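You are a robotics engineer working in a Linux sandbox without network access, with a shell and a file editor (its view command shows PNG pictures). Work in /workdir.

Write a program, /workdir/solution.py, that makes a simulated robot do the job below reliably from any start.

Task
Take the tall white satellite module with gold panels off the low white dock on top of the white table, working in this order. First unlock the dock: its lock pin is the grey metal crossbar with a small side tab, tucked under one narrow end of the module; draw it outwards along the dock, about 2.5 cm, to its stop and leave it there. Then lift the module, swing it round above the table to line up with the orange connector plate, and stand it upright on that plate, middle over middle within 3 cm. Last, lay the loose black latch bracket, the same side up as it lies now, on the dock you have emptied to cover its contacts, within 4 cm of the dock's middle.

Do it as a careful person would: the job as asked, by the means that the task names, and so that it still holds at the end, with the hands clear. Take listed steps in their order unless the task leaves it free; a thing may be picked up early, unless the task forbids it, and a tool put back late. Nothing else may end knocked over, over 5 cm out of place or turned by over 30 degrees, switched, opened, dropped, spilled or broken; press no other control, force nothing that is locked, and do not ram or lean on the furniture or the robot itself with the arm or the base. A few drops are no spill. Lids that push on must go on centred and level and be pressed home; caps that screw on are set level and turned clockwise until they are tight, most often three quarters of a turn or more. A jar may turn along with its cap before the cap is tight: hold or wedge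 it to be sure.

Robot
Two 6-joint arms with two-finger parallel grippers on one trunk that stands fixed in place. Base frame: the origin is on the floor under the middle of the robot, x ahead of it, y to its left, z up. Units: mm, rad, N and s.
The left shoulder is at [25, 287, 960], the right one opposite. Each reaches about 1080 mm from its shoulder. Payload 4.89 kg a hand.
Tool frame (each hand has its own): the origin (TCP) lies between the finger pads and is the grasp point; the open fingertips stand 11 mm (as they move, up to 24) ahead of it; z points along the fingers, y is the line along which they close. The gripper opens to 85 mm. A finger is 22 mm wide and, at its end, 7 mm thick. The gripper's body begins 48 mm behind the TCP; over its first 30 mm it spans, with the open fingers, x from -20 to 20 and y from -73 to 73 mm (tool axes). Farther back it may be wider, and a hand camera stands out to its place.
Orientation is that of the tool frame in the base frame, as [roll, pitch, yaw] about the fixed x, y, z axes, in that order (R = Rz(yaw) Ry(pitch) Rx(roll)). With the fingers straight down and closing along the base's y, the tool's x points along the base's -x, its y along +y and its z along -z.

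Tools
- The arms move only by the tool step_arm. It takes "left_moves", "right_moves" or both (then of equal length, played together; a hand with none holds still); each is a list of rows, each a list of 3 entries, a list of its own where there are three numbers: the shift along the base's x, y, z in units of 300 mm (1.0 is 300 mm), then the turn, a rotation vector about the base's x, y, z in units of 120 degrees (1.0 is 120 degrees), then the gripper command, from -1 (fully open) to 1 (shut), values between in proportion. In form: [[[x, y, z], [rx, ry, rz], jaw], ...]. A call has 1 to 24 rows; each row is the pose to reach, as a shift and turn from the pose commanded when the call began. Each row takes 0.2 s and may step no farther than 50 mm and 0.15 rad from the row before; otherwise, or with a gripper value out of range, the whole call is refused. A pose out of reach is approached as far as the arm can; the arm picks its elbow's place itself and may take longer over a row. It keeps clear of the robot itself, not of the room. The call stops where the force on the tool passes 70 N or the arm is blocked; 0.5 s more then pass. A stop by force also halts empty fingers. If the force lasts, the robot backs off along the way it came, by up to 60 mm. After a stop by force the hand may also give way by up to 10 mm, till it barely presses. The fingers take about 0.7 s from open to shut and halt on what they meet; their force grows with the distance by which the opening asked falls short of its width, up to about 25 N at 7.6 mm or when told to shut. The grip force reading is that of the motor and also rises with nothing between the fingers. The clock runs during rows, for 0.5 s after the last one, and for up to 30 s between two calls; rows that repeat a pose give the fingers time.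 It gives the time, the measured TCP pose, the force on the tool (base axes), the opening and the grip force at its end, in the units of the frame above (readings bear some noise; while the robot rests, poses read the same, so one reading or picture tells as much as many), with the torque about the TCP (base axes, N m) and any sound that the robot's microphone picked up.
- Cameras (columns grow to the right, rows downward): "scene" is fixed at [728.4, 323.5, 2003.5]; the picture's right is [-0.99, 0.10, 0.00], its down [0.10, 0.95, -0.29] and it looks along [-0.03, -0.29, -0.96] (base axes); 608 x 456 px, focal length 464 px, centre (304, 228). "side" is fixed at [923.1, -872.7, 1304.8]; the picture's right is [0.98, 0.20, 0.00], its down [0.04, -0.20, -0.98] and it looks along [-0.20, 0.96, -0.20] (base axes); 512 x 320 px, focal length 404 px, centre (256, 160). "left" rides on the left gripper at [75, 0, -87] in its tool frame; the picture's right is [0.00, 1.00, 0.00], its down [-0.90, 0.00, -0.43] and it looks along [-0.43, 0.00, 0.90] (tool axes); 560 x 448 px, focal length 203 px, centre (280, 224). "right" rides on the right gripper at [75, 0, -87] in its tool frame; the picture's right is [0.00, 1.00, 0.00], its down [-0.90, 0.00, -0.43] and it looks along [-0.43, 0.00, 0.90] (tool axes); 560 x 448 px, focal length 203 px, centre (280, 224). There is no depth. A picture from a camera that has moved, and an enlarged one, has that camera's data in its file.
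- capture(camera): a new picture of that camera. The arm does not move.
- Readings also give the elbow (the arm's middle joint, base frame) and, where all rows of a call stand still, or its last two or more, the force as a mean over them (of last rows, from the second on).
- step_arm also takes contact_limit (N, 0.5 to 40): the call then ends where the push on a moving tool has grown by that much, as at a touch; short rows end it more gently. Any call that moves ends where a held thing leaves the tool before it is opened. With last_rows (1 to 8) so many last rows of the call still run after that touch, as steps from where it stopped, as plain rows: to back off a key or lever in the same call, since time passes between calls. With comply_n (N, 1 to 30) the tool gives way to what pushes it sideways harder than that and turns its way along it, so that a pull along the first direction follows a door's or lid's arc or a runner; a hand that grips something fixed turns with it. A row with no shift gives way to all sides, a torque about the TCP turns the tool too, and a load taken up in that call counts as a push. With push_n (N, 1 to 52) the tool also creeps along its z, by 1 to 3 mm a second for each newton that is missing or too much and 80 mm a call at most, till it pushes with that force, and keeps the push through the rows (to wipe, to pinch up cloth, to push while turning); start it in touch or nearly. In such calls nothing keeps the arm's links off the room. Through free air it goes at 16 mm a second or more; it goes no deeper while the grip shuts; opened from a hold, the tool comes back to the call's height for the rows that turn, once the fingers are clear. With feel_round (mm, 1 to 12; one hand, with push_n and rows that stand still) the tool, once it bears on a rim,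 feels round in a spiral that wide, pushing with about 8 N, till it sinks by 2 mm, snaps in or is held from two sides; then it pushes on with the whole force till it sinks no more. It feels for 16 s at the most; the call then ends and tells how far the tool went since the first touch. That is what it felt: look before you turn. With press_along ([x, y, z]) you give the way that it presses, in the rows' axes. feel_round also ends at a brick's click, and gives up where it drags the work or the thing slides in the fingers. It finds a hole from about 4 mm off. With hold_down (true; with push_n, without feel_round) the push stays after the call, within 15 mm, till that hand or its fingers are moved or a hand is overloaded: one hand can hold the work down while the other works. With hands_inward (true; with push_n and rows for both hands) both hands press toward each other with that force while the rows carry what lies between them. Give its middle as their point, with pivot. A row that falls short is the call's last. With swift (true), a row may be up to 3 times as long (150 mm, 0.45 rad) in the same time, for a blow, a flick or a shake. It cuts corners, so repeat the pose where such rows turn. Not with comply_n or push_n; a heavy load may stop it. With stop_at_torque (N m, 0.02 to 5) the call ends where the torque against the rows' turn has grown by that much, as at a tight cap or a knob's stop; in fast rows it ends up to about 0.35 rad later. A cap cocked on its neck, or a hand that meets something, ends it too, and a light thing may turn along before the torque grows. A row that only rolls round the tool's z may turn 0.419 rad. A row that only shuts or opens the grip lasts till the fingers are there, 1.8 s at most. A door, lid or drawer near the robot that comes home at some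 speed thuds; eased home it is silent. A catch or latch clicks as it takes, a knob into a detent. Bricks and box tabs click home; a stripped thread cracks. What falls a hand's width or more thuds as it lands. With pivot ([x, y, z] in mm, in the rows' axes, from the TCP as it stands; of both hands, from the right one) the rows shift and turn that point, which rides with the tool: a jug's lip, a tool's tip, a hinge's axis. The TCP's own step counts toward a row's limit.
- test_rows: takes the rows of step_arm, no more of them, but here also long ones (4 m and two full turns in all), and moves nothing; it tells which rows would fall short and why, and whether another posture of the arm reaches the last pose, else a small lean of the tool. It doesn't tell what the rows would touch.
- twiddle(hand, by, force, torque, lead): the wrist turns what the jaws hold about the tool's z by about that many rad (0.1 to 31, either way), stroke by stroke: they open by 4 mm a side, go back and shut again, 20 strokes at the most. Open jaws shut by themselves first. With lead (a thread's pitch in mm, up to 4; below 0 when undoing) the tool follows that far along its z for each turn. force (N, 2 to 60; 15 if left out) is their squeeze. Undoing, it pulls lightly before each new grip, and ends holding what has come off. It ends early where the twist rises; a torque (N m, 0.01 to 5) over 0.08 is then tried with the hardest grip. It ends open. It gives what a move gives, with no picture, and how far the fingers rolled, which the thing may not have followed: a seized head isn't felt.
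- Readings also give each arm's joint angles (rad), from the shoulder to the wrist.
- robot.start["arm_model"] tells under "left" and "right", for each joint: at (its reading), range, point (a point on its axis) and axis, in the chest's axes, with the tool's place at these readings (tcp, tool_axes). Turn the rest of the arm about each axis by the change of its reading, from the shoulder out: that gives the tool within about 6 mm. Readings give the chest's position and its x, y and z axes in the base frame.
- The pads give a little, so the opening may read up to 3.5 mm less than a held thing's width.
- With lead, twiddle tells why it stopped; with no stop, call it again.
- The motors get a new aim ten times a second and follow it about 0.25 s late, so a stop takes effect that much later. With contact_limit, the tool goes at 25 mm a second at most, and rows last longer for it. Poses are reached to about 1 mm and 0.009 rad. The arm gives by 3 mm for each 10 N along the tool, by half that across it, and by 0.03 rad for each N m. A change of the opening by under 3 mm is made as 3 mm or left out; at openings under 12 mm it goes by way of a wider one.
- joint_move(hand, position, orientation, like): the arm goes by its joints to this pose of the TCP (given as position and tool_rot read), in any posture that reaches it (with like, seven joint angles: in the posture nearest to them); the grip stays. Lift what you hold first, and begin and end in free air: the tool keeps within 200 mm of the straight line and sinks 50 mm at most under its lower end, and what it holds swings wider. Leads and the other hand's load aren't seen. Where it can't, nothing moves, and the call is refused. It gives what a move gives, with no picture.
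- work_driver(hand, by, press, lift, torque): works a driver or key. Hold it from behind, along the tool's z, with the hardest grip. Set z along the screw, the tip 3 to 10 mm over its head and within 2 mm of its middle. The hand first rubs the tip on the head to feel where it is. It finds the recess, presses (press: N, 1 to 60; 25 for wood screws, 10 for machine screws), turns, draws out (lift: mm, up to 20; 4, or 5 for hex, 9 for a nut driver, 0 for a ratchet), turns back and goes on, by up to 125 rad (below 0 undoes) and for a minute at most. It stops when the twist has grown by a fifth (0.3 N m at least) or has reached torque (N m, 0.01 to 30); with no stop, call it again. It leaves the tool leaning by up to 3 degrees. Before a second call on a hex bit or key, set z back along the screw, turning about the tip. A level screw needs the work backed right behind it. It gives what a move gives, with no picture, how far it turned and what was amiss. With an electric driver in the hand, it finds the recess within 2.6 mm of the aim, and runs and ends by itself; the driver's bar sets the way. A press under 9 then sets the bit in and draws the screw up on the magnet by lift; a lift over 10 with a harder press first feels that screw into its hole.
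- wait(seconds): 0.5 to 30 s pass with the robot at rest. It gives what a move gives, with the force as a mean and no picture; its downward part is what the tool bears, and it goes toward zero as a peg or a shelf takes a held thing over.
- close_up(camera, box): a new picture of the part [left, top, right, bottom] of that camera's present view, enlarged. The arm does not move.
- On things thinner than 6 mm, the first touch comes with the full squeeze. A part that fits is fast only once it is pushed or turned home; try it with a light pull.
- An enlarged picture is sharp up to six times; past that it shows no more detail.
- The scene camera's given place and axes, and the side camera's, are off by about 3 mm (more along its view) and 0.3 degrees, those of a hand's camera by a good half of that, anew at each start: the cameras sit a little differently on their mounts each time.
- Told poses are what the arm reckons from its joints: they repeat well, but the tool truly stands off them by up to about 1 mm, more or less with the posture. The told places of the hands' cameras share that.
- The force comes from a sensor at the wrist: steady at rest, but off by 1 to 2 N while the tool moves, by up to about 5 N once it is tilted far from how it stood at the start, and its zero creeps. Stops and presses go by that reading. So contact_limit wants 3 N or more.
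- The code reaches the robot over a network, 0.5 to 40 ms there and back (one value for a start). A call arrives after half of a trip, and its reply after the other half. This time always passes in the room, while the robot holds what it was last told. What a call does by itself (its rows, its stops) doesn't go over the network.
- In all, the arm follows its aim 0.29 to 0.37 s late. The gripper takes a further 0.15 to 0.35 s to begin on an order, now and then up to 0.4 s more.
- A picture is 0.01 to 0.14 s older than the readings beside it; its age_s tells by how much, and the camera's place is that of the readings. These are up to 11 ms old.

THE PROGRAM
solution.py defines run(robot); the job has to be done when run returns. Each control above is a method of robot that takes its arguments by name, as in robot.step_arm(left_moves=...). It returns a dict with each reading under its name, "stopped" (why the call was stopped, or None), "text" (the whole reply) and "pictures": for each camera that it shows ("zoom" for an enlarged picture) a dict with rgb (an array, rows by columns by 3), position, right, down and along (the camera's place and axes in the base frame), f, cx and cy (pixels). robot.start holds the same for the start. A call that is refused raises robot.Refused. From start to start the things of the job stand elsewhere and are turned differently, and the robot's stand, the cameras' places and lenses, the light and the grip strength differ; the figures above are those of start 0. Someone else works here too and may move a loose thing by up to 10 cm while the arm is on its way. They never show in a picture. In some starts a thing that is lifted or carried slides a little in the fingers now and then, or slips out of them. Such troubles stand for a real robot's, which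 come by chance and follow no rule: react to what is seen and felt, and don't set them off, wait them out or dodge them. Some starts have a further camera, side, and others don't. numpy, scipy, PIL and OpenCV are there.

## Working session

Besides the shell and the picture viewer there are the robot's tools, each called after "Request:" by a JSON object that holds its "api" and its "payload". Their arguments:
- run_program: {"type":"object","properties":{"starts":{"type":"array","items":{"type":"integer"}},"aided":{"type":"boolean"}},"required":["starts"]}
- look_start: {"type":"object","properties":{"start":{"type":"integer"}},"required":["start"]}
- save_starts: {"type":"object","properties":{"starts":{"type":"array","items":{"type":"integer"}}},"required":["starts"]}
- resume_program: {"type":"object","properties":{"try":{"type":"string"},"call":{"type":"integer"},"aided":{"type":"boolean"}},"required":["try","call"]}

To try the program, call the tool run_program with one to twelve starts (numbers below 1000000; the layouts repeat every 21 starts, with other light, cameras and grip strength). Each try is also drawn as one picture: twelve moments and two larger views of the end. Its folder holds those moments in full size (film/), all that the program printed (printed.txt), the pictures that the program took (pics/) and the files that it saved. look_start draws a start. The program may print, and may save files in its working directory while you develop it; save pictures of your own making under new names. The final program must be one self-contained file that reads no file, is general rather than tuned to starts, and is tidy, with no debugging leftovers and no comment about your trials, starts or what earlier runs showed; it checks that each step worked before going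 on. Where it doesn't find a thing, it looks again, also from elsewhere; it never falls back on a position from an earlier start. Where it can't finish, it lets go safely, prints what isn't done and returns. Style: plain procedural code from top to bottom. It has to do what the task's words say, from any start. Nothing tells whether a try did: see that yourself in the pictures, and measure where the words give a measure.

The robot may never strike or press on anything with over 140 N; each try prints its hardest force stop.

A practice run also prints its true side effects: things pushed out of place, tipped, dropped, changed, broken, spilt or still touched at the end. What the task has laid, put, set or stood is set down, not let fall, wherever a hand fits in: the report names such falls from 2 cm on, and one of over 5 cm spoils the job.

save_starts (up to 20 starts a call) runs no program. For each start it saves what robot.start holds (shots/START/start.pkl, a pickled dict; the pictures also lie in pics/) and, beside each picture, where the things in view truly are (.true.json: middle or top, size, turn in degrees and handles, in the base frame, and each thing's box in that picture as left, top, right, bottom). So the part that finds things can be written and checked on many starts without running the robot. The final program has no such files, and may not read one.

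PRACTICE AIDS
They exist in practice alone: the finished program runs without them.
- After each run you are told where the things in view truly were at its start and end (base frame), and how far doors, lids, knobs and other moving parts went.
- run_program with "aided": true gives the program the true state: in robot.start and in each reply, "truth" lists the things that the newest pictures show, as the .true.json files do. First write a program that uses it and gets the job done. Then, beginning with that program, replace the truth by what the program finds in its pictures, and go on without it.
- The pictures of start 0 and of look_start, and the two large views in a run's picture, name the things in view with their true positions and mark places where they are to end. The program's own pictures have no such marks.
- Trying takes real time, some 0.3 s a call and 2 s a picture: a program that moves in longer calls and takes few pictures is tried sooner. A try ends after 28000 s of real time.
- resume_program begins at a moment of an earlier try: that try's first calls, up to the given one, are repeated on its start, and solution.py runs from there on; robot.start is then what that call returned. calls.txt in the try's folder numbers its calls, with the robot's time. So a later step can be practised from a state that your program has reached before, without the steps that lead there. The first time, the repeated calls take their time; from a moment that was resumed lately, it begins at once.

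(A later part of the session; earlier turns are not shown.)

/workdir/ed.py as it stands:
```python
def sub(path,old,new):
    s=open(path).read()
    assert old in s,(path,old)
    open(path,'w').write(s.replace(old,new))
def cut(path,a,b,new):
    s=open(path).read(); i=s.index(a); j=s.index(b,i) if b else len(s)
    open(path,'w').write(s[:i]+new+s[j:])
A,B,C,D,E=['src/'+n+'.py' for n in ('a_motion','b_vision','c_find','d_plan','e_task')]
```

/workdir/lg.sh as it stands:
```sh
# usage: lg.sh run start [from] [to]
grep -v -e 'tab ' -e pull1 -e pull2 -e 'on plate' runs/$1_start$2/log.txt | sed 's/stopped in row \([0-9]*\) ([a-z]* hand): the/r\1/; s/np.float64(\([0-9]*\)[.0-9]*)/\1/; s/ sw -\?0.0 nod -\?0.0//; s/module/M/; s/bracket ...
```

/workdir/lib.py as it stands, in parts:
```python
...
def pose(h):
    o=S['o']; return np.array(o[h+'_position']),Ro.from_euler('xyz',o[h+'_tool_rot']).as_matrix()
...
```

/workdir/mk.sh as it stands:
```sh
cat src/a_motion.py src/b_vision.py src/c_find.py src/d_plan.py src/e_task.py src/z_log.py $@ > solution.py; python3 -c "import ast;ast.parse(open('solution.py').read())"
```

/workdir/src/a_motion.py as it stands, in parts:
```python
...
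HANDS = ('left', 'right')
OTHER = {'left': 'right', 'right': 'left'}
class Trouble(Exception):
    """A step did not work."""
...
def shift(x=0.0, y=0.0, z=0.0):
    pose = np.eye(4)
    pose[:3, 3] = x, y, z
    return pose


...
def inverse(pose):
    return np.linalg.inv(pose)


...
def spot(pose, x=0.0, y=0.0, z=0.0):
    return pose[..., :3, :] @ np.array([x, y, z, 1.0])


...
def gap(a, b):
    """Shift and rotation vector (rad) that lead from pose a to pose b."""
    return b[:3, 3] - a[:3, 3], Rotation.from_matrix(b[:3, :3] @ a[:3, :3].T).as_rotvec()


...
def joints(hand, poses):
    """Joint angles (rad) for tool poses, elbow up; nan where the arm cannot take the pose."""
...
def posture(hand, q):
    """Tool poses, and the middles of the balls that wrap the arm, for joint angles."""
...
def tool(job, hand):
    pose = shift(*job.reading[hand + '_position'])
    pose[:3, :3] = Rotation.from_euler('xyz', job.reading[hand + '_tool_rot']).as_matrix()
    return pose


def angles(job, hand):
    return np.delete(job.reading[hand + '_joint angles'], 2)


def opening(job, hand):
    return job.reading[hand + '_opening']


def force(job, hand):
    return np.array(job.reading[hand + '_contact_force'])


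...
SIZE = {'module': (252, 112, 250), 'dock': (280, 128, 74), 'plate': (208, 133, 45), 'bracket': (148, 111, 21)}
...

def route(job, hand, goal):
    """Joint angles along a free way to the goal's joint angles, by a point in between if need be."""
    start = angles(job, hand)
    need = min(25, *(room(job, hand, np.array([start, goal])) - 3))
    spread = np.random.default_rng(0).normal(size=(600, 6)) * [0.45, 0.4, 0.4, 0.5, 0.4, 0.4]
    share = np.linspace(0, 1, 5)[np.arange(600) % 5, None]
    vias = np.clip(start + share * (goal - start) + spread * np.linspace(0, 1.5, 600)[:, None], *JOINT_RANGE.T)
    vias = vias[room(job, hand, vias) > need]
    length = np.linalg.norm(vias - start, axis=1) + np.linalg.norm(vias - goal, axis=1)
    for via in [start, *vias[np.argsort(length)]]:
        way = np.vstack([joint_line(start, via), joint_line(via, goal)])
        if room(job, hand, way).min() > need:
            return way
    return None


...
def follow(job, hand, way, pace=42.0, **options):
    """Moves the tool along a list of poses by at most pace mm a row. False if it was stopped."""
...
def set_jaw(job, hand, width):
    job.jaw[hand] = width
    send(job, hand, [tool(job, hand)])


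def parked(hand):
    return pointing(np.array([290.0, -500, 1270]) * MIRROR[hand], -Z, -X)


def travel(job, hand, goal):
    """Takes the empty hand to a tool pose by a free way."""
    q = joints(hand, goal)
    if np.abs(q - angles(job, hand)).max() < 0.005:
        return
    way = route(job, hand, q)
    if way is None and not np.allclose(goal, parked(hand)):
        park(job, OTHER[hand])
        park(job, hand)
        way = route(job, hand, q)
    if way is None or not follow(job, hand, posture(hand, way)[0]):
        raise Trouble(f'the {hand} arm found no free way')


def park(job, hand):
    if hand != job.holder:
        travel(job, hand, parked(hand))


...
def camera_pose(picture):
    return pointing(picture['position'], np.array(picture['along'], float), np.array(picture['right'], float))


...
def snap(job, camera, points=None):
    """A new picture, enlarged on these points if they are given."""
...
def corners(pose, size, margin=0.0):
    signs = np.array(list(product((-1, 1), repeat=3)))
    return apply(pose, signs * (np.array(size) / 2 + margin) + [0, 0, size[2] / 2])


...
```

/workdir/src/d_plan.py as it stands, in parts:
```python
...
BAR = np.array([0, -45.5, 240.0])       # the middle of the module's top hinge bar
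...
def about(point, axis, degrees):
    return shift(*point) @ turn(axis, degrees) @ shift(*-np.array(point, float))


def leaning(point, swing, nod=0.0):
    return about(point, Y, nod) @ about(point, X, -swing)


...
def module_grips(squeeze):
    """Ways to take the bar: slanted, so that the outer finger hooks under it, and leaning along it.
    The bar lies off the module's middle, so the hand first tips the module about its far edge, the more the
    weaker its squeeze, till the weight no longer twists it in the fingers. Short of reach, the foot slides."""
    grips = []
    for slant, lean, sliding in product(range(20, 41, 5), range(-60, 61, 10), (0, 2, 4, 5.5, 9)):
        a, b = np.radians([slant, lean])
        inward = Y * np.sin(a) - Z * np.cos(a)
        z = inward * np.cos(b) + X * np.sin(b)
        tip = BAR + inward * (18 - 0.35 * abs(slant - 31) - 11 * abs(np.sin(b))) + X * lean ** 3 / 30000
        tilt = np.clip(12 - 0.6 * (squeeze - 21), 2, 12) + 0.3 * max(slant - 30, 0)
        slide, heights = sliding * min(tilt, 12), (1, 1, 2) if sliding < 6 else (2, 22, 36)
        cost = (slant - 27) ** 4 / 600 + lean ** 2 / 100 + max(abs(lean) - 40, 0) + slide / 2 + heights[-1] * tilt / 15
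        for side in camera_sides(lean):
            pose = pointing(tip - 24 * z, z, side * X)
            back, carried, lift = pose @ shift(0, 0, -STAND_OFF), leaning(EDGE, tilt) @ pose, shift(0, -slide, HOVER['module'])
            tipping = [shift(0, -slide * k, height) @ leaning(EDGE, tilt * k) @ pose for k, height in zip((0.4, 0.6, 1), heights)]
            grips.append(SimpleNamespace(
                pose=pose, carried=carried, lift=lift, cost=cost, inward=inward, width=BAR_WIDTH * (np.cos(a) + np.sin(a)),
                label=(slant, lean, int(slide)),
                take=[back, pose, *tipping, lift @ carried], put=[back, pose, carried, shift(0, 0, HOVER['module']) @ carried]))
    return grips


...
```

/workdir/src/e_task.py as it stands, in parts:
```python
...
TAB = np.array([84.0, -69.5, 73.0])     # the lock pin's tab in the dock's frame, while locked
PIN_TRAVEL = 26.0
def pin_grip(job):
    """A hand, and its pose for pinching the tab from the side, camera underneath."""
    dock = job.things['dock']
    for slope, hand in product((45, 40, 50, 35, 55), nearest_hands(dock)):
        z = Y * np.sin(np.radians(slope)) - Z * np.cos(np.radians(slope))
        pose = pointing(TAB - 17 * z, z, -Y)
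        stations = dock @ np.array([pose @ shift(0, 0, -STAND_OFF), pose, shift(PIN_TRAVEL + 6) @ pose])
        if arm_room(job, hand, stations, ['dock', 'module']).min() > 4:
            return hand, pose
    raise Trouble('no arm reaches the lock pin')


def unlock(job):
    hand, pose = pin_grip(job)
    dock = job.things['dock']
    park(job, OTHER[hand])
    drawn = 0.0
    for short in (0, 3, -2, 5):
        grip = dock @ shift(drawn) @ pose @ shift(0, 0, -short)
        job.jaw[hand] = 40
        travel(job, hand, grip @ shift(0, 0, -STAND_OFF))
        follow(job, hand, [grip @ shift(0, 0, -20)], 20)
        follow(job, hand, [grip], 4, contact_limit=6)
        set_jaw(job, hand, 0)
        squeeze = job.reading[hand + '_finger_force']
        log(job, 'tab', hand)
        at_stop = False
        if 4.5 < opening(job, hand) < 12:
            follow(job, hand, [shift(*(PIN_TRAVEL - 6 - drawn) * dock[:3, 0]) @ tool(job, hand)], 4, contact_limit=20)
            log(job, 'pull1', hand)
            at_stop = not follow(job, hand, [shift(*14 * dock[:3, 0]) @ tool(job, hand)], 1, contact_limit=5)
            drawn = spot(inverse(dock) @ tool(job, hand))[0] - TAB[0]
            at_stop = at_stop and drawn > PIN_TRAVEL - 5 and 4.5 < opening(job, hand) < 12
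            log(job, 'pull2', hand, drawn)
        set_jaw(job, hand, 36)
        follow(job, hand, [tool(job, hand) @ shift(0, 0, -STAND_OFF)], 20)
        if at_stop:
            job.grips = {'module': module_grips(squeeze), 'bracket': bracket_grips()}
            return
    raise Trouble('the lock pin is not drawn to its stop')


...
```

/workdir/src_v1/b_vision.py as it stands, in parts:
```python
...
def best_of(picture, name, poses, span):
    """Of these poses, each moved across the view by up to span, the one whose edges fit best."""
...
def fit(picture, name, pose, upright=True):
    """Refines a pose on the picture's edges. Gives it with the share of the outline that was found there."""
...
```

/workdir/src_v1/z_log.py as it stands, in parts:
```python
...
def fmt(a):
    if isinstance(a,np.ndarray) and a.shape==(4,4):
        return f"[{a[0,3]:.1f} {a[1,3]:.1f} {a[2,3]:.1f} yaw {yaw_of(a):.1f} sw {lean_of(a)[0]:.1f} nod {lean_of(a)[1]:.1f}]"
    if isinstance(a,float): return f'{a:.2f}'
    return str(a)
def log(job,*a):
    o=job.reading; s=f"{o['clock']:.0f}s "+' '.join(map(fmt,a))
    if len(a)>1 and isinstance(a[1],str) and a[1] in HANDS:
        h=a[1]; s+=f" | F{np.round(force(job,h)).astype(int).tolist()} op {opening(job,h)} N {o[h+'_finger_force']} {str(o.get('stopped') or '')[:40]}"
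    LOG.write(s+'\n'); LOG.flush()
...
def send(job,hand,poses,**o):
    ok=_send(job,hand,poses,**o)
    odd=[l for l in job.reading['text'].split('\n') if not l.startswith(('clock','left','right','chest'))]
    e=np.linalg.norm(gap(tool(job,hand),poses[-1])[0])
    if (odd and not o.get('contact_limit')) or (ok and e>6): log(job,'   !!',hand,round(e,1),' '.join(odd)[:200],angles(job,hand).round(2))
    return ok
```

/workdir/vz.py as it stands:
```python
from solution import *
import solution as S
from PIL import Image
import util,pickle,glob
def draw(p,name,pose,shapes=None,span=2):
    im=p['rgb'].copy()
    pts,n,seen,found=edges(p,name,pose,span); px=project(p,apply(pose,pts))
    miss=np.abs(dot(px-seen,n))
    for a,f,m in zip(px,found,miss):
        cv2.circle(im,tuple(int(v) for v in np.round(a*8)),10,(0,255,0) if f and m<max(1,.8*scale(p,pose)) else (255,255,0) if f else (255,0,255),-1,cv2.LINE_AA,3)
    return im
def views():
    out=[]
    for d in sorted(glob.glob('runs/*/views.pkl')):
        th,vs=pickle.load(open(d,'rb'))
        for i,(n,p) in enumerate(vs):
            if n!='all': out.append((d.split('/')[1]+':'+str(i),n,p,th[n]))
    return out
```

```bash
cd /workdir; sh lg.sh 041 5 6 32; echo; sh lg.sh 041 329 6 18; ls runs/041_start5; sed -n 30,42p runs/041_start5/calls.txt | tr '\n' ';'
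```

```text
35s sighting plate scene [475.1 574.8 920.0 yaw -52.5] 0.98
35s plan (1, [('l', (25, 0, 0))]) 0 [484.5 580.7 947.0 yaw -52.5]
46s narrow L | F[1, 1, 2] op 27.7 N 0.1 
49s deep L 0.60 | F[0, 1, 3] op 28.0 N 0.1 r15 force
50s bar shut L -0.80 | F[0, 1, 3] op 24.4 N 20.8 
56s release L | F[1, 0, 1] op 0.0 N 17.2 r12 held 
60s    !! L 26.80  [-0.2   0.8   0.02  1.04  1.62  1.85] | F[0, 0, 1] op 48.4 N 0.0 
64s sighting M scene [822.0 447.3 975.0 yaw -63.7] 0.96
69s inspect M L [820.8 452.7 977.2 yaw -63.7 sw 0.0 nod -0.1] 1.00
73s sighting plate scene [475.1 574.8 920.0 yaw -52.5] 0.99
73s plan (1, [('l', (25, 0, 0))]) 0 [484.5 580.7 947.0 yaw -52.5]
84s narrow L | F[1, 1, 3] op 27.7 N 0.2 
87s deep L 1.00 | F[1, 1, 3] op 27.7 N 0.4 r14 force
88s bar shut L -0.00 | F[0, 1, 4] op 25.2 N 20.9 
111s watch M L [474.4 576.2 988.8 yaw -52.3 sw 15.8 nod -0.2] 0.67 slid [-3.1  6.2 -7.5] 3.80
111s watch plate L [473.9 582.9 919.3 yaw -52.4 sw 0.0 nod -0.1] 0.72
111s miss L [-4.5 16.3 -3.8] -0.10 | F[0, 0, -13] op 25.2 N 20.5 
114s watch M L [484.8 589.3 984.5 yaw -52.5 sw 16.0 nod -0.3] 0.82 slid [-3.2  6.9 -7.6] 4.00
114s watch plate L [474.1 583.2 919.1 yaw -52.4 sw -0.0 nod -0.1] 0.74
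114s miss L [-0.9  0.4  0.5] 0.10 | F[0, 1, -12] op 25.2 N 20.5 
122s touch L -1.50 | F[0, 1, -10] op 25.2 N 20.6 r15 force
122s watch M L [486.1 589.7 956.3 yaw -52.6 sw 15.8 nod -0.4] 0.70 slid [-3.1  7.  -7.7] 4.00
129s watch M L [484.2 586.8 946.0 yaw -51.8 sw -0.2 nod -0.1] 0.79 slid [-2.3  5.2 -7.9] 3.20
129s stood L [2.3 -0.7 -0.1 yaw 0.6 sw -0.2 nod -0.1] | F[1, 4, -5] op 25.2 N 20.8 r7 force 
129s release L | F[1, 4, -5] op 25.2 N 20.8 r7 force 
144s inspect M L [483.2 584.4 949.5 yaw -52.2 sw -0.0 nod -0.1] 1.00
148s inspect B L [718.6 267.8 921.1 yaw 66.7] 0.81

36s sighting plate scene [850.4 -2.0 920.0 yaw 137.2] 0.97
36s plan (67, [('r', (35, 30, 20))]) 1 [851.1 -1.3 964.0 yaw -42.8]
47s narrow R | F[1, 0, 2] op 28.8 N 0.2 
50s deep R 3.20 | F[0, 0, 2] op 29.2 N 1.5 r16 forc
52s bar shut R 2.30 | F[0, 0, 4] op 28.8 N 22.8 
55s bar shut R -0.10 | F[1, 0, 4] op 26.4 N 25.8 
59s release R | F[0, 0, 1] op 0.0 N 21.1 r19 held
62s    !! R 20.60  [-0.09  0.9   0.02  1.24  2.18 -1.33] | F[0, 0, 2] op 48.0 N 0.0 
67s sighting M scene [883.7 -541.5 975.0 yaw -106.1] 0.93
72s inspect M R [882.5 -539.8 974.4 yaw -106.4 sw 0.1 nod -0.1] 0.96
75s sighting plate scene [850.4 -2.0 920.0 yaw 137.2] 0.97
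75s plan (74, [('r', (35, 40, 20))]) 1 [851.1 -1.2 964.0 yaw -42.8]
96s narrow R | F[2, 0, 4] op 29.2 N 0.8 
calls.txt
film
film.png
log.txt
pics
printed.txt
solution.py
30 44.2 s step_arm;31 45.7 s step_arm;32 49.1 s step_arm;33 50.4 s step_arm;34 53.5 s step_arm;35 56.3 s step_arm;36 58.0 s step_arm;37 59.5 s step_arm;38 63.6 s step_arm;39 63.6 s capture;40 64.2 s close_up;41 64.2 s close_up;42 64.3 s close_up;
```

```bash
cd /workdir; cat > solution.py <<'E'
def run(robot):
    for c in ('scene','side'):
        try: robot.capture(camera=c)
        except Exception as e: print(e)
E
grep -n . runs/041_start330/calls.txt | tail -28 | tr '\n' ';' | cut -c1-900
```

```text
89:89 182.8 s close_up;90:90 184.5 s step_arm;91:91 189.4 s step_arm;92:92 189.5 s close_up;93:93 194.1 s step_arm;94:94 197.7 s step_arm;95:95 197.7 s close_up;96:96 199.3 s step_arm;97:97 201.9 s step_arm;98:98 203.9 s step_arm;99:99 205.6 s step_arm;100:100 210.5 s step_arm;101:101 215.2 s step_arm;102:102 220.0 s step_arm;103:103 224.7 s step_arm;104:104 229.4 s step_arm;105:105 234.2 s step_arm;106:106 238.9 s step_arm;107:107 241.7 s step_arm;108:108 243.3 s step_arm;109:109 245.0 s step_arm;110:110 245.9 s step_arm;111:111 248.8 s step_arm;112:112 248.8 s close_up;113:113 253.4 s step_arm;114:114 257.1 s step_arm;115:115 257.1 s close_up;116:116 260.6 s step_arm;
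```

Request:
{"api": "resume_program", "payload": {"try": "041_start330", "call": 38}}

```text
start 330: the program ran to its end; ended at 68 s after 2 calls; force stops 0; side effects: module is still touched; picture: runs/042_start330/film.png
truly, at the start (base frame, mm): corner dock lock pin middle [1001.0, -246.0, 985.0], slid to 26.0 (shut 0.0, open 26.0); satellite module middle [1034.0, -189.0, 1100.0], turned -107.0 degrees; spare connector plate middle [942.0, 350.0, 942.0], turned 40.0 degrees; small latch bracket middle [813.0, -115.0, 930.0], turned 178.0 degrees; corner dock middle [1034.0, -189.0, 956.0], turned -107.0 degrees
truly, at the end (base frame, mm): corner dock lock pin middle [994.0, -269.0, 985.0], slid to 2.3 (shut 0.0, open 26.0); satellite module middle [850.0, -30.0, 1108.0], turned -130.0 degrees; spare connector plate middle [942.0, 350.0, 942.0], turned 40.0 degrees; small latch bracket middle [813.0, -115.0, 930.0], turned 178.0 degrees; corner dock middle [1034.0, -189.0, 956.0], turned -107.0 degrees; corner dock contact block middle [1034.0, -189.0, 984.0], slid to -0.0 (shut 0.0, open 3.0)
truly, parts that move: corner dock lock pin slides from 0 (shut) to 26 (open) mm: 26 at the start, -0 to 26 on the way, 2.3 at the end; corner dock contact block slides from 0 (shut) to 3 (open) mm: -0 at the start, -0 to -0 on the way, -0 at the end
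```

Request:
{"api": "resume_program", "payload": {"try": "041_start330", "call": 27}}

```text
start 330: the program ran to its end; ended at 39 s after 2 calls; force stops 0; side effects: none; picture: runs/043_start330/film.png
truly, at the start (base frame, mm): corner dock lock pin middle [1001.0, -246.0, 985.0], slid to 26.0 (shut 0.0, open 26.0); satellite module middle [1034.0, -189.0, 1100.0], turned -107.0 degrees; spare connector plate middle [942.0, 350.0, 942.0], turned 40.0 degrees; small latch bracket middle [813.0, -115.0, 930.0], turned 178.0 degrees; corner dock middle [1034.0, -189.0, 956.0], turned -107.0 degrees
truly, at the end (base frame, mm): corner dock lock pin middle [994.0, -269.0, 985.0], slid to 2.3 (shut 0.0, open 26.0); satellite module middle [1034.0, -189.0, 1100.0], turned -107.0 degrees; spare connector plate middle [942.0, 350.0, 942.0], turned 40.0 degrees; small latch bracket middle [813.0, -115.0, 930.0], turned 178.0 degrees; corner dock middle [1034.0, -189.0, 956.0], turned -107.0 degrees
truly, parts that move: corner dock lock pin slides from 0 (shut) to 26 (open) mm: 26 at the start, -0 to 26 on the way, 2.3 at the end
```

```bash
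cd /workdir; ls runs/042_start330/pics; sed -n 16,28p runs/041_start330/calls.txt | tr '\n' ';'; grep -n "def " vz.py util.py | head -40
```

```text
050_scene.json
050_scene.png
051_side.json
051_side.png
16 15.3 s close_up;17 17.8 s step_arm;18 19.3 s step_arm;19 21.4 s step_arm;20 22.9 s step_arm;21 24.9 s step_arm;22 27.9 s step_arm;23 29.4 s step_arm;24 31.1 s step_arm;25 34.2 s step_arm;26 34.2 s close_up;27 39.3 s step_arm;28 39.3 s capture;vz.py:5:def draw(p,name,pose,shapes=None,span=2):
vz.py:12:def views():
util.py:3:def loadpic(f):
util.py:7:def proj(p,P):
util.py:10:def frame(c,yaw):
util.py:13:def ortho(p,R,t,axis,val,ra,rb,s=3,grid=10):
util.py:29:def mont(ims,cols,out):
util.py:35:def truth(i):
util.py:40:def start(i): return pickle.load(open(f'shots/{i}/start.pkl','rb'))
```

Request:
{"api": "resume_program", "payload": {"try": "041_start330", "call": 22}}

```text
start 330: the program ran to its end; ended at 28 s after 2 calls; force stops 0; side effects: dock a pin is still touched; picture: runs/044_start330/film.png
truly, at the start (base frame, mm): corner dock lock pin middle [1001.0, -246.0, 985.0], slid to 26.0 (shut 0.0, open 26.0); satellite module middle [1034.0, -189.0, 1100.0], turned -107.0 degrees; spare connector plate middle [942.0, 350.0, 942.0], turned 40.0 degrees; small latch bracket middle [813.0, -115.0, 930.0], turned 178.0 degrees; corner dock middle [1034.0, -189.0, 956.0], turned -107.0 degrees
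truly, at the end (base frame, mm): corner dock lock pin middle [993.0, -271.0, 985.0], slid to -0.0 (shut 0.0, open 26.0); satellite module middle [1034.0, -189.0, 1100.0], turned -107.0 degrees; spare connector plate middle [942.0, 350.0, 942.0], turned 40.0 degrees; small latch bracket middle [813.0, -115.0, 930.0], turned 178.0 degrees; corner dock middle [1034.0, -189.0, 956.0], turned -107.0 degrees; connector plate middle [1080.0, -518.0, 942.0], turned -47.0 degrees
truly, parts that move: corner dock lock pin slides from 0 (shut) to 26 (open) mm: 26 at the start, -0 to 26 on the way, -0 at the end
```

Request:
{"api": "resume_program", "payload": {"try": "041_start330", "call": 23}}

```text
start 330: the program ran to its end; ended at 30 s after 2 calls; force stops 0; side effects: none; picture: runs/045_start330/film.png
truly, at the start (base frame, mm): corner dock lock pin middle [1001.0, -246.0, 985.0], slid to 26.0 (shut 0.0, open 26.0); satellite module middle [1034.0, -189.0, 1100.0], turned -107.0 degrees; spare connector plate middle [942.0, 350.0, 942.0], turned 40.0 degrees; small latch bracket middle [813.0, -115.0, 930.0], turned 178.0 degrees; corner dock middle [1034.0, -189.0, 956.0], turned -107.0 degrees
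truly, at the end (base frame, mm): corner dock lock pin middle [994.0, -269.0, 985.0], slid to 2.3 (shut 0.0, open 26.0); satellite module middle [1034.0, -189.0, 1100.0], turned -107.0 degrees; spare connector plate middle [942.0, 350.0, 942.0], turned 40.0 degrees; small latch bracket middle [813.0, -115.0, 930.0], turned 178.0 degrees; corner dock middle [1034.0, -189.0, 956.0], turned -107.0 degrees; connector plate middle [1080.0, -518.0, 942.0], turned -47.0 degrees
truly, parts that move: corner dock lock pin slides from 0 (shut) to 26 (open) mm: 26 at the start, -0 to 26 on the way, 2.3 at the end
```

```bash
cd /workdir; grep -h -e pull2 runs/041*/log.txt runs/03[348]*/log.txt | cut -c1-90
```

```text
25s pull2 left 23.99 | F[1, 1, -1] op 8.1 N 20.7 stopped in row 10 (left hand): the force
26s pull2 left 27.46 | F[-2, 2, -2] op 8.0 N 23.4 stopped in row 12 (left hand): the force
25s pull2 right 23.54 | F[1, 2, 3] op 8.0 N 21.1 stopped in row 9 (right hand): the force
27s pull2 right 26.31 | F[1, 2, 0] op 8.0 N 25.4 stopped in row 12 (right hand): the forc
28s pull2 right 27.15 | F[0, 1, 2] op 8.1 N 23.7 stopped in row 12 (right hand): the forc
25s pull2 left 26.77 | F[1, 3, 3] op 8.1 N 21.2 stopped in row 11 (left hand): the force
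26s pull2 right 25.98 | F[2, 1, -1] op 8.1 N 43.7 stopped in row 12 (right hand): the forc
24s pull2 right 25.17 | F[1, 2, 1] op 8.0 N 24.9 stopped in row 10 (right hand): the forc
27s pull2 right 25.53 | F[1, 2, 2] op 8.0 N 35.3 stopped in row 10 (right hand): the forc
25s pull2 right 25.21 | F[-1, 0, 0] op 8.0 N 35.1 stopped in row 10 (right hand): the forc
27s pull2 right 24.50 | F[-1, -1, -1] op 8.0 N 30.3 stopped in row 9 (right hand): the for
24s pull2 right 25.79 | F[0, 2, 2] op 8.1 N 42.6 stopped in row 10 (right hand): the forc
24s pull2 left 23.42 | F[0, 0, 0] op 8.1 N 22.0 stopped in row 8 (left hand): the force 
26s pull2 right 26.31 | F[1, 1, 0] op 8.0 N 44.1 stopped in row 10 (right hand): the forc
23s pull2 right 24.08 | F[1, 1, 3] op 8.0 N 20.8 stopped in row 9 (right hand): the force
23s pull2 left 25.94 | F[0, -2, 0] op 8.0 N 42.7 stopped in row 10 (left hand): the force
23s pull2 right 25.99 | F[1, 2, 0] op 8.0 N 25.5 stopped in row 11 (right hand): the forc
26s pull2 right 26.81 | F[0, 1, 2] op 8.1 N 23.8 stopped in row 13 (right hand): the forc
25s pull2 right 26.28 | F[0, 2, 2] op 8.1 N 39.5 stopped in row 11 (right hand): the forc
26s pull2 right 27.72 | F[2, 3, -1] op 8.0 N 37.1 stopped in row 12 (right hand): the forc
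24s pull2 left 26.86 | F[1, 1, 0] op 8.1 N 25.3 stopped in row 12 (left hand): the force
24s pull2 left 26.28 | F[-1, 4, 0] op 7.9 N 41.9 stopped in row 11 (left hand): the force
24s pull2 right 26.05 | F[-1, 2, 0] op 8.2 N 37.4 stopped in row 11 (right hand): the forc
24s pull2 left 23.94 | F[0, 2, 0] op 8.1 N 20.5 stopped in row 9 (left hand): the force 
24s pull2 right 23.83 | F[1, 1, 3] op 8.0 N 21.1 stopped in row 8 (right hand): the force
25s pull2 right 25.65 | F[0, 2, 0] op 8.0 N 26.0 stopped in row 12 (right hand): the forc
27s pull2 right 26.91 | F[-1, 1, 3] op 8.1 N 23.6 stopped in row 12 (right hand): the forc
26s pull2 right 26.20 | F[1, 2, 2] op 8.1 N 39.8 stopped in row 11 (right hand): the forc
26s pull2 left 25.64 | F[-1, 4, 0] op 7.9 N 41.9 stopped in row 11 (left hand): the force
```

```bash
cd /workdir; cat > src/x_peek.py <<'E'


def run(robot):
    job = SimpleNamespace(robot=robot, reading=robot.start, lenses={})
    for c in ('scene', 'side'):
        try: p = robot.capture(camera=c)['pictures'][c]
        except Exception: continue
        job.lenses[c] = dict(p, pose=camera_pose(p))
    job.reading = robot.wait(seconds=0.5)
    hand = min(HANDS, key=lambda h: opening(job, h))
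    import ast
    label = ast.literal_eval(open('/workdir/peek.txt').read()) if False else (35, -40, 107)
    grip = next(g for g in module_grips(23.6) if g.label[:2] == label[:2] and abs(g.label[2] - label[2]) < 4)
    held = tool(job, hand) @ inverse(grip.pose)
    for c in job.lenses:
        picture = snap(job, c, corners(held, SIZE['module'], 40))
        module, share = held, 0
        for nod in (0, -3, 3, -6, 6, -9, 9, -13, 13, 18, -18):
            guesses = [held @ about(BAR, grip.pose[:3, 1], nod) @ leaning(BAR, swing) for swing in range(-10, 23, 2)]
            found = fit(picture, 'module', best_of(picture, 'module', guesses, 12), upright=False)
            module, share = max((module, share), found, key=lambda entry: entry[1])
        rel = inverse(held) @ module
        print(c, fmt(module), round(share, 2), 'slid', np.round(spot(rel, *BAR) - BAR, 1), fmt(rel), opening(job, hand), force(job, hand))
E
sh mk.sh src/x_peek.py
```

```text
(no output)
```

Request:
{"api": "resume_program", "payload": {"try": "041_start330", "call": 38}}

```text
start 330: the program ran to its end; ended at 71 s after 5 calls; force stops 0; side effects: module is still touched; picture: runs/046_start330/film.png
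truly, at the start (base frame, mm): corner dock lock pin middle [1001.0, -246.0, 985.0], slid to 26.0 (shut 0.0, open 26.0); satellite module middle [1034.0, -189.0, 1100.0], turned -107.0 degrees; spare connector plate middle [942.0, 350.0, 942.0], turned 40.0 degrees; small latch bracket middle [813.0, -115.0, 930.0], turned 178.0 degrees; corner dock middle [1034.0, -189.0, 956.0], turned -107.0 degrees
truly, at the end (base frame, mm): corner dock lock pin middle [994.0, -269.0, 985.0], slid to 2.3 (shut 0.0, open 26.0); satellite module middle [850.0, -30.0, 1108.0], turned -130.0 degrees; spare connector plate middle [942.0, 350.0, 942.0], turned 40.0 degrees; small latch bracket middle [813.0, -115.0, 930.0], turned 178.0 degrees; corner dock middle [1034.0, -189.0, 956.0], turned -107.0 degrees; corner dock contact block middle [1034.0, -189.0, 984.0], slid to -0.0 (shut 0.0, open 3.0)
truly, parts that move: corner dock lock pin slides from 0 (shut) to 26 (open) mm: 26 at the start, 2.3 to 26 on the way, 2.3 at the end; corner dock contact block slides from 0 (shut) to 3 (open) mm: -0 at the start, -0 to -0 on the way, -0 at the end
scene [828.9 -8.9 984.0 yaw -129.9 sw 14.9 nod -0.2] 0.76 slid [ -1.2   8.5 -11.1] [1.9 -3.7 -13.1 yaw 0.1 sw 2.9 nod -0.8] 26.4 [ -1.3   0.7 -12.7]
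side [824.9 -16.6 986.9 yaw -130.3 sw 15.1 nod -0.6] 0.81 slid [ 5.6 10.6 -7.7] [10.3 -2.5 -9.8 yaw -0.3 sw 3.1 nod -1.1] 26.4 [ -1.3   0.7 -12.7]
```

Request:
{"api": "resume_program", "payload": {"try": "041_start330", "call": 36}}

```text
start 330: the program ran to its end; ended at 63 s after 5 calls; force stops 0; side effects: module is still touched; picture: runs/047_start330/film.png
truly, at the start (base frame, mm): corner dock lock pin middle [1001.0, -246.0, 985.0], slid to 26.0 (shut 0.0, open 26.0); satellite module middle [1034.0, -189.0, 1100.0], turned -107.0 degrees; spare connector plate middle [942.0, 350.0, 942.0], turned 40.0 degrees; small latch bracket middle [813.0, -115.0, 930.0], turned 178.0 degrees; corner dock middle [1034.0, -189.0, 956.0], turned -107.0 degrees
truly, at the end (base frame, mm): satellite module middle [959.0, -167.0, 1136.0], turned -107.0 degrees; spare connector plate middle [942.0, 350.0, 942.0], turned 40.0 degrees; small latch bracket middle [813.0, -115.0, 930.0], turned 178.0 degrees; corner dock middle [1034.0, -189.0, 956.0], turned -107.0 degrees; corner dock contact block middle [1034.0, -189.0, 984.0], slid to -0.0 (shut 0.0, open 3.0)
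truly, parts that move: corner dock lock pin slides from 0 (shut) to 26 (open) mm: 26 at the start, 2.3 to 26 on the way, 2.3 at the end; corner dock contact block slides from 0 (shut) to 3 (open) mm: -0 at the start, -0 to -0 on the way, -0 at the end
scene [932.7 -157.0 1013.1 yaw -106.5 sw 14.8 nod -0.2] 0.73 slid [-0.2  9.6 -9.4] [1.0 -1.7 -11.2 yaw 0.4 sw 2.7 nod -0.3] 26.4 [ -1.2   2.2 -14.3]
side [930.3 -168.9 1013.1 yaw -106.9 sw 15.1 nod -0.4] 0.95 slid [11.  11.9 -9. ] [13.1 -0.6 -11.0 yaw -0.1 sw 3.0 nod -0.5] 26.4 [ -1.2   2.2 -14.3]
```

```bash
cd /workdir; python3 - <<'E'
from ed import *
# pin: nudge after letting go
sub(E,"""            log(job, 'pull2', hand, drawn)
        set_jaw(job, hand, 36)
""","""            log(job, 'pull2', hand, drawn)
        if at_stop:     # the tab may spring back as the pinch ends, so one finger pushes it home
            set_jaw(job, hand, 18)
            follow(job, hand, [shift(*10 * dock[:3, 0]) @ tool(job, hand)], 1, contact_limit=3)
            log(job, 'pull2 nudge', hand, spot(inverse(dock) @ tool(job, hand))[0] - TAB[0] - drawn)
        set_jaw(job, hand, 36)
""")
sub(E,"shift(PIN_TRAVEL + 6) @ pose","shift(PIN_TRAVEL + 9) @ pose")
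# travel: try again from where the arm got to
cut(A,"def travel(","def park(",'''def travel(job, hand, goal):
    """Takes the empty hand to a tool pose by a free way, and by another if the arm falls short."""
    q = joints(hand, goal)
    for attempt in range(3):
        if np.abs(q - angles(job, hand)).max() < 0.005:
            return
        way = route(job, hand, q, attempt)
        if way is None and not np.allclose(goal, parked(hand)):
            park(job, OTHER[hand])
            park(job, hand)
            way = route(job, hand, q, attempt)
        if way is not None and follow(job, hand, posture(hand, way)[0]):
            return
    raise Trouble(f'the {hand} arm found no free way')


''')
sub(A,'''def route(job, hand, goal):
    """Joint angles along a free way to the goal's joint angles, by a point in between if need be."""''','''def route(job, hand, goal, attempt=0):
    """Joint angles along a free way to the goal's joint angles, by a point in between if need be."""''')
sub(A,"np.random.default_rng(0)","np.random.default_rng(attempt)")
sub(A,"for via in [start, *vias[np.argsort(length)]]:","for via in [start, *vias[np.argsort(length)]][30 * attempt:]:")
sub('src/z_log.py',"    return ok","""    if ok and e>6:
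        mv,sp=gap(tool(job,hand),poses[-1])
        try: log(job,'   why',job.robot.test_rows(**{hand+'_moves':[[(mv/300).tolist(),(sp/np.radians(120)).tolist(),0]]})['text'][:300].replace('\\n',' '))
        except Exception as x: log(job,'   why',x)
    if not ok and o.get('contact_limit',0)>=30: log(job,'   !!',hand,' '.join(odd)[:60])
    return ok""")
sub(D,"""    for slant, lean, sliding in product(range(20, 41, 5), range(-60, 61, 10), (0, 2, 4, 5.5, 9)):""","""    for slant, lean, sliding, less in product(range(20, 41, 5), range(-60, 61, 10), (0, 2, 4, 5.5, 9), (0, 3) if squeeze < 26 else (0,)):""")
sub(D,"tilt = np.clip(12 - 0.6 * (squeeze - 21), 2, 12) + 0.3 * max(slant - 30, 0)","tilt = np.clip(12 - 0.6 * (squeeze - 21), 2, 12) + 0.3 * max(slant - 30, 0) - less")
sub(D,"slide / 2 + heights[-1] * tilt / 15","slide / 2 + heights[-1] * tilt / 15 + 40 * less")
sub(D,"label=(slant, lean, int(slide))","label=(slant, lean, int(slide), less)")
E
sh mk.sh; OMP_NUM_THREADS=1 python3 t3.py 20.5
```

```text
N 20.5
0 m:r(30, -40, 48, 0) c93 ->(-140,-185,-0) | m:l(30, 0, 0, 0) c2 ->goal0 | b:r35 c19 ->goal170 8s
1 m:l(40, 0, 66, 0) c83 ->goal0 | b:l-25 c21 ->goal-160 6s
2 m:r(30, -30, 0, 0) c63 ->(-275,-170,-30) | m:l(25, 0, 0, 0) c2 ->goal0 | b:r10 c1 ->goal-180 11s
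3 m:r(35, -50, 57, 3) c326 ->(-125,-215,30) | m:l(40, 50, 0, 0) c85 ->goal0 | b:r-45 c45 ->goal-20 5s
4 m:r(30, -30, 0, 0) c66 ->(85,-230,-0) | m:l(30, 10, 0, 0) c3 ->goal0 | b:r10 c1 ->goal-180 10s
5 m:l(25, 0, 0, 0) c2 ->goal0 | b:l0 c0 ->goal-180 5s
6 m:r(30, -30, 0, 0) c66 ->(190,-230,75) | m:r(30, 10, 0, 0) c3 ->goal0 | b:r10 c1 ->goal-180 25s
7 m:r(30, -20, 0, 0) c6 ->goal0 | b:r0 c0 ->goal-180 4s
8 m:l(30, 30, 0, 0) c11 ->goal0 | b:l10 c73 ->goal10 3s
9 m:r(30, -30, 0, 0) c11 ->goal0 | b:r0 c0 ->goal-180 4s
10 m:r(30, -50, 48, 0) c120 ->(190,-215,-60) | m:l(25, -20, 0, 0) c6 ->goal0 | b:l0 c72 ->(115,-185,90) | b:r40 c23 ->goal170 7s
11 m:l(30, -20, 0, 0) c6 ->goal0 | b:l0 c0 ->goal-180 3s
12 m:r(30, -20, 0, 0) c116 ->(160,-215,45) | m:l(25, 40, 0, 0) c58 ->goal-180 | b:r0 c0 ->goal-180 13s
13 m:r(25, -10, 0, 0) c64 ->(-305,-125,-60) | m:l(30, -30, 0, 0) c11 ->goal0 | b:r0 c0 ->goal-180 9s
14 m:r(30, -20, 24, 0) c119 ->(-350,-215,60) | m:l(25, 30, 0, 0) c51 ->goal-180 | b:r0 c0 ->goal-180 29s
15 m:r(35, -40, 108, 0) c211 ->(-215,-215,-45) | m:l(25, -30, 0, 0) c51 ->goal-180 | b:r-35 c71 ->goal-30 13s
16 m:r(35, -20, 0, 0) c64 ->(-185,-215,-60) | m:l(30, 0, 0, 0) c2 ->goal0 | b:r0 c0 ->goal-180 12s
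17 m:r(30, -20, 0, 0) c58 ->(-245,-215,-45) | m:l(30, 0, 0, 0) c2 ->goal0 | b:r0 c0 ->goal-180 9s
18 m:l(30, 0, 0, 0) c2 ->goal0 | b:l0 c0 ->goal-180 4s
19 m:l(40, 0, 66, 0) c83 ->goal0 | b:l25 c57 ->goal20 3s
20 m:r(30, -30, 0, 0) c113 ->(-290,-170,-0) | m:l(30, 30, 0, 0) c51 ->goal-180 | b:r10 c1 ->goal-180 12s
```

Request:
{"api": "run_program", "payload": {"starts": [336,337,338,339,340,341,342,343,344,345,346,347]}}

```text
start 336: the program ran to its end; ended at 220 s after 106 calls; force stops 0; side effects: none; picture: runs/048_start336/film.png
truly, at the start (base frame, mm): corner dock lock pin middle [930.0, -175.0, 985.0], slid to 26.0 (shut 0.0, open 26.0); satellite module middle [963.0, -118.0, 1100.0], turned -107.0 degrees; spare connector plate middle [848.0, 316.0, 942.0], turned -91.0 degrees; small latch bracket middle [738.0, -164.0, 930.0], turned 56.0 degrees; corner dock middle [963.0, -118.0, 956.0], turned -107.0 degrees
truly, at the end (base frame, mm): corner dock lock pin middle [922.0, -200.0, 985.0], slid to -0.0 (shut 0.0, open 26.0); satellite module middle [860.0, 315.0, 1072.0], turned -91.0 degrees; spare connector plate middle [848.0, 316.0, 942.0], turned -91.0 degrees; small latch bracket middle [966.0, -119.0, 1005.0], turned 63.0 degrees; corner dock middle [963.0, -118.0, 956.0], turned -107.0 degrees
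truly, parts that move: corner dock lock pin slides from 0 (shut) to 26 (open) mm: 26 at the start, -0 to 26 on the way, -0 at the end; corner dock contact block slides from 0 (shut) to 3 (open) mm: -0 at the start, -0 to 1.6 on the way, -0 at the end

start 337: the program ran to its end; ended at 186 s after 85 calls; force stops 0; side effects: none; picture: runs/048_start337/film.png
truly, at the start (base frame, mm): corner dock lock pin middle [859.0, 36.0, 985.0], slid to 26.0 (shut 0.0, open 26.0); satellite module middle [892.0, 94.0, 1100.0], turned -107.0 degrees; spare connector plate middle [812.0, 670.0, 942.0], turned -78.0 degrees; small latch bracket middle [699.0, 144.0, 930.0], turned -107.0 degrees; corner dock middle [892.0, 94.0, 956.0], turned -107.0 degrees
truly, at the end (base frame, mm): corner dock lock pin middle [852.0, 12.0, 985.0], slid to -0.0 (shut 0.0, open 26.0); satellite module middle [823.0, 672.0, 1072.0], turned -78.0 degrees; spare connector plate middle [812.0, 670.0, 942.0], turned -78.0 degrees; small latch bracket middle [894.0, 94.0, 1005.0], turned 93.0 degrees; corner dock middle [892.0, 94.0, 956.0], turned -107.0 degrees
truly, parts that move: corner dock lock pin slides from 0 (shut) to 26 (open) mm: 26 at the start, -0 to 26 on the way, -0 at the end; corner dock contact block slides from 0 (shut) to 3 (open) mm: -0 at the start, -0 to -0 on the way, -0 at the end

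start 338: the program ran to its end; ended at 229 s after 112 calls; force stops 0; side effects: none; picture: runs/048_start338/film.png
truly, at the start (base frame, mm): corner dock lock pin middle [859.0, -246.0, 985.0], slid to 26.0 (shut 0.0, open 26.0); satellite module middle [892.0, -189.0, 1100.0], turned -107.0 degrees; spare connector plate middle [779.0, 361.0, 942.0], turned -50.0 degrees; small latch bracket middle [634.0, -242.0, 930.0], turned -178.0 degrees; corner dock middle [892.0, -189.0, 956.0], turned -107.0 degrees
truly, at the end (base frame, mm): corner dock lock pin middle [852.0, -271.0, 985.0], slid to -0.0 (shut 0.0, open 26.0); satellite module middle [789.0, 369.0, 1072.0], turned -50.0 degrees; spare connector plate middle [779.0, 361.0, 942.0], turned -50.0 degrees; small latch bracket middle [889.0, -183.0, 1005.0], turned 73.0 degrees; corner dock middle [892.0, -189.0, 956.0], turned -107.0 degrees
truly, parts that move: corner dock lock pin slides from 0 (shut) to 26 (open) mm: 26 at the start, -0 to 26 on the way, -0 at the end; corner dock contact block slides from 0 (shut) to 3 (open) mm: -0 at the start, -0 to 1.5 on the way, -0 at the end

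start 339: the program ran to its end; ended at 43 s after 31 calls; force stops 0; side effects: none; picture: runs/048_start339/film.png
truly, at the start (base frame, mm): corner dock lock pin middle [1001.0, -246.0, 985.0], slid to 26.0 (shut 0.0, open 26.0); satellite module middle [1034.0, -189.0, 1100.0], turned -107.0 degrees; spare connector plate middle [967.0, 184.0, 942.0], turned -72.0 degrees; small latch bracket middle [832.0, -214.0, 930.0], turned -153.0 degrees; corner dock middle [1034.0, -189.0, 956.0], turned -107.0 degrees
truly, at the end (base frame, mm): corner dock lock pin middle [993.0, -271.0, 985.0], slid to -0.0 (shut 0.0, open 26.0); satellite module middle [1034.0, -189.0, 1100.0], turned -107.0 degrees; spare connector plate middle [967.0, 184.0, 942.0], turned -72.0 degrees; small latch bracket middle [832.0, -214.0, 930.0], turned -153.0 degrees; corner dock middle [1034.0, -189.0, 956.0], turned -107.0 degrees
truly, parts that move: corner dock lock pin slides from 0 (shut) to 26 (open) mm: 26 at the start, -0 to 26 on the way, -0 at the end
Stopped: no arm can move the module where it has to go. Not done: stand the module on the plate; lay the bracket on the dock; check that the module still stands on the plate

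start 340: the program ran to its end; ended at 251 s after 114 calls; force stops 0; side effects: none; picture: runs/048_start340/film.png
truly, at the start (base frame, mm): corner dock lock pin middle [860.0, -246.0, 985.0], slid to 26.0 (shut 0.0, open 26.0); satellite module middle [892.0, -189.0, 1100.0], turned -107.0 degrees; spare connector plate middle [764.0, 268.0, 942.0], turned -32.0 degrees; small latch bracket middle [747.0, -30.0, 930.0], turned -180.0 degrees; corner dock middle [892.0, -189.0, 956.0], turned -107.0 degrees
truly, at the end (base frame, mm): corner dock lock pin middle [852.0, -271.0, 985.0], slid to -0.0 (shut 0.0, open 26.0); satellite module middle [771.0, 276.0, 1072.0], turned -32.0 degrees; spare connector plate middle [764.0, 268.0, 942.0], turned -32.0 degrees; small latch bracket middle [895.0, -186.0, 1005.0], turned 73.0 degrees; corner dock middle [892.0, -189.0, 956.0], turned -107.0 degrees
truly, parts that move: corner dock lock pin slides from 0 (shut) to 26 (open) mm: 26 at the start, -0 to 26 on the way, -0 at the end; corner dock contact block slides from 0 (shut) to 3 (open) mm: -0 at the start, -0 to 1.7 on the way, -0 at the end

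start 341: the program ran to its end; ended at 148 s after 75 calls; force stops 0; side effects: none; picture: runs/048_start341/film.png
truly, at the start (base frame, mm): corner dock lock pin middle [832.0, 383.0, 985.0], slid to 26.0 (shut 0.0, open 26.0); satellite module middle [815.0, 447.0, 1100.0], turned -62.0 degrees; spare connector plate middle [474.0, 581.0, 942.0], turned -52.0 degrees; small latch bracket middle [717.0, 267.0, 930.0], turned 67.0 degrees; corner dock middle [815.0, 447.0, 956.0], turned -62.0 degrees
truly, at the end (base frame, mm): corner dock lock pin middle [844.0, 360.0, 985.0], slid to -0.0 (shut 0.0, open 26.0); satellite module middle [483.0, 587.0, 1072.0], turned -52.0 degrees; spare connector plate middle [474.0, 581.0, 942.0], turned -52.0 degrees; small latch bracket middle [818.0, 446.0, 1005.0], turned 117.0 degrees; corner dock middle [815.0, 447.0, 956.0], turned -62.0 degrees
truly, parts that move: corner dock lock pin slides from 0 (shut) to 26 (open) mm: 26 at the start, -0 to 26 on the way, -0 at the end; corner dock contact block slides from 0 (shut) to 3 (open) mm: -0 at the start, -0 to -0 on the way, -0 at the end

start 342: the program ran to its end; ended at 214 s after 101 calls; force stops 0; side effects: none; picture: runs/048_start342/film.png
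truly, at the start (base frame, mm): corner dock lock pin middle [860.0, -246.0, 985.0], slid to 26.0 (shut 0.0, open 26.0); satellite module middle [892.0, -189.0, 1100.0], turned -107.0 degrees; spare connector plate middle [700.0, 91.0, 942.0], turned -30.0 degrees; small latch bracket middle [692.0, -188.0, 930.0], turned -34.0 degrees; corner dock middle [892.0, -189.0, 956.0], turned -107.0 degrees
truly, at the end (base frame, mm): corner dock lock pin middle [852.0, -271.0, 985.0], slid to -0.0 (shut 0.0, open 26.0); satellite module middle [707.0, 100.0, 1072.0], turned -30.0 degrees; spare connector plate middle [700.0, 91.0, 942.0], turned -30.0 degrees; small latch bracket middle [894.0, -191.0, 1005.0], turned 73.0 degrees; corner dock middle [892.0, -189.0, 956.0], turned -107.0 degrees
truly, parts that move: corner dock lock pin slides from 0 (shut) to 26 (open) mm: 26 at the start, -0 to 26 on the way, -0 at the end; corner dock contact block slides from 0 (shut) to 3 (open) mm: -0 at the start, -0 to 1.6 on the way, -0 at the end

start 343: the program ran to its end; ended at 254 s after 135 calls; force stops 0; side effects: none; picture: runs/048_start343/film.png
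truly, at the start (base frame, mm): corner dock lock pin middle [789.0, -529.0, 985.0], slid to 26.0 (shut 0.0, open 26.0); satellite module middle [822.0, -472.0, 1100.0], turned -107.0 degrees; spare connector plate middle [813.0, 3.0, 942.0], turned -110.0 degrees; small latch bracket middle [632.0, -398.0, 930.0], turned -21.0 degrees; corner dock middle [822.0, -472.0, 956.0], turned -107.0 degrees
truly, at the end (base frame, mm): corner dock lock pin middle [781.0, -554.0, 985.0], slid to -0.0 (shut 0.0, open 26.0); satellite module middle [825.0, -3.0, 1072.0], turned -109.0 degrees; spare connector plate middle [813.0, 3.0, 942.0], turned -110.0 degrees; small latch bracket middle [820.0, -473.0, 1005.0], turned 73.0 degrees; corner dock middle [822.0, -472.0, 956.0], turned -107.0 degrees
truly, parts that move: corner dock lock pin slides from 0 (shut) to 26 (open) mm: 26 at the start, -0 to 26 on the way, -0 at the end; corner dock contact block slides from 0 (shut) to 3 (open) mm: -0 at the start, -0 to 1.6 on the way, -0 at the end

start 344: the program ran to its end; ended at 156 s after 78 calls; force stops 0; side effects: none; picture: runs/048_start344/film.png
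truly, at the start (base frame, mm): corner dock lock pin middle [932.0, 183.0, 985.0], slid to 26.0 (shut 0.0, open 26.0); satellite module middle [915.0, 247.0, 1100.0], turned -62.0 degrees; spare connector plate middle [585.0, 409.0, 942.0], turned -67.0 degrees; small latch bracket middle [732.0, 95.0, 930.0], turned 163.0 degrees; corner dock middle [915.0, 247.0, 956.0], turned -62.0 degrees
truly, at the end (base frame, mm): corner dock lock pin middle [944.0, 160.0, 985.0], slid to -0.0 (shut 0.0, open 26.0); satellite module middle [597.0, 412.0, 1072.0], turned -67.0 degrees; spare connector plate middle [585.0, 409.0, 942.0], turned -67.0 degrees; small latch bracket middle [890.0, 251.0, 1005.0], turned -63.0 degrees; corner dock middle [915.0, 247.0, 956.0], turned -62.0 degrees
truly, parts that move: corner dock lock pin slides from 0 (shut) to 26 (open) mm: 26 at the start, -0 to 26 on the way, -0 at the end; corner dock contact block slides from 0 (shut) to 3 (open) mm: -0 at the start, -0 to -0 on the way, -0 at the end

start 345: the program ran to its end; ended at 218 s after 111 calls; force stops 0; side effects: none; picture: runs/048_start345/film.png
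truly, at the start (base frame, mm): corner dock lock pin middle [860.0, -458.0, 985.0], slid to 26.0 (shut 0.0, open 26.0); satellite module middle [893.0, -401.0, 1100.0], turned -107.0 degrees; spare connector plate middle [774.0, 88.0, 942.0], turned -81.0 degrees; small latch bracket middle [680.0, -312.0, 930.0], turned -23.0 degrees; corner dock middle [893.0, -401.0, 956.0], turned -107.0 degrees
truly, at the end (base frame, mm): corner dock lock pin middle [852.0, -483.0, 985.0], slid to -0.0 (shut 0.0, open 26.0); satellite module middle [784.0, 88.0, 1072.0], turned -81.0 degrees; spare connector plate middle [774.0, 88.0, 942.0], turned -81.0 degrees; small latch bracket middle [894.0, -402.0, 1005.0], turned 73.0 degrees; corner dock middle [893.0, -401.0, 956.0], turned -107.0 degrees
truly, parts that move: corner dock lock pin slides from 0 (shut) to 26 (open) mm: 26 at the start, -0 to 26 on the way, -0 at the end; corner dock contact block slides from 0 (shut) to 3 (open) mm: -0 at the start, -0 to 1.4 on the way, -0 at the end

start 346: the program ran to its end; ended at 296 s after 129 calls; force stops 0; side effects: none; picture: runs/048_start346/film.png
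truly, at the start (base frame, mm): corner dock lock pin middle [930.0, -105.0, 985.0], slid to 26.0 (shut 0.0, open 26.0); satellite module middle [963.0, -48.0, 1100.0], turned -107.0 degrees; spare connector plate middle [855.0, 360.0, 942.0], turned -119.0 degrees; small latch bracket middle [800.0, 28.0, 930.0], turned -154.0 degrees; corner dock middle [963.0, -48.0, 956.0], turned -107.0 degrees
truly, at the end (base frame, mm): corner dock lock pin middle [922.0, -130.0, 985.0], slid to -0.0 (shut 0.0, open 26.0); satellite module middle [863.0, 352.0, 1072.0], turned -119.0 degrees; spare connector plate middle [855.0, 360.0, 942.0], turned -119.0 degrees; small latch bracket middle [958.0, -50.0, 1005.0], turned 63.0 degrees; corner dock middle [963.0, -48.0, 956.0], turned -107.0 degrees
truly, parts that move: corner dock lock pin slides from 0 (shut) to 26 (open) mm: 26 at the start, -0 to 26 on the way, -0 at the end; corner dock contact block slides from 0 (shut) to 3 (open) mm: -0 at the start, -0 to 1.9 on the way, -0 at the end

start 347: the program ran to its end; ended at 158 s after 77 calls; force stops 0; side effects: none; picture: runs/048_start347/film.png
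truly, at the start (base frame, mm): corner dock lock pin middle [733.0, 18.0, 985.0], slid to 26.0 (shut 0.0, open 26.0); satellite module middle [797.0, 35.0, 1100.0], turned -152.0 degrees; spare connector plate middle [903.0, 341.0, 942.0], turned -127.0 degrees; small latch bracket middle [559.0, 158.0, 930.0], turned 162.0 degrees; corner dock middle [797.0, 35.0, 956.0], turned -152.0 degrees; connector plate middle [597.0, -230.0, 942.0], turned -92.0 degrees
truly, at the end (base frame, mm): corner dock lock pin middle [710.0, 6.0, 985.0], slid to -0.0 (shut 0.0, open 26.0); satellite module middle [910.0, 332.0, 1072.0], turned -127.0 degrees; spare connector plate middle [903.0, 341.0, 942.0], turned -127.0 degrees; small latch bracket middle [801.0, 35.0, 1005.0], turned 28.0 degrees; corner dock middle [797.0, 35.0, 956.0], turned -152.0 degrees
truly, parts that move: corner dock lock pin slides from 0 (shut) to 26 (open) mm: 26 at the start, -0 to 26 on the way, -0 at the end; corner dock contact block slides from 0 (shut) to 3 (open) mm: -0 at the start, -0 to -0 on the way, -0 at the end
```

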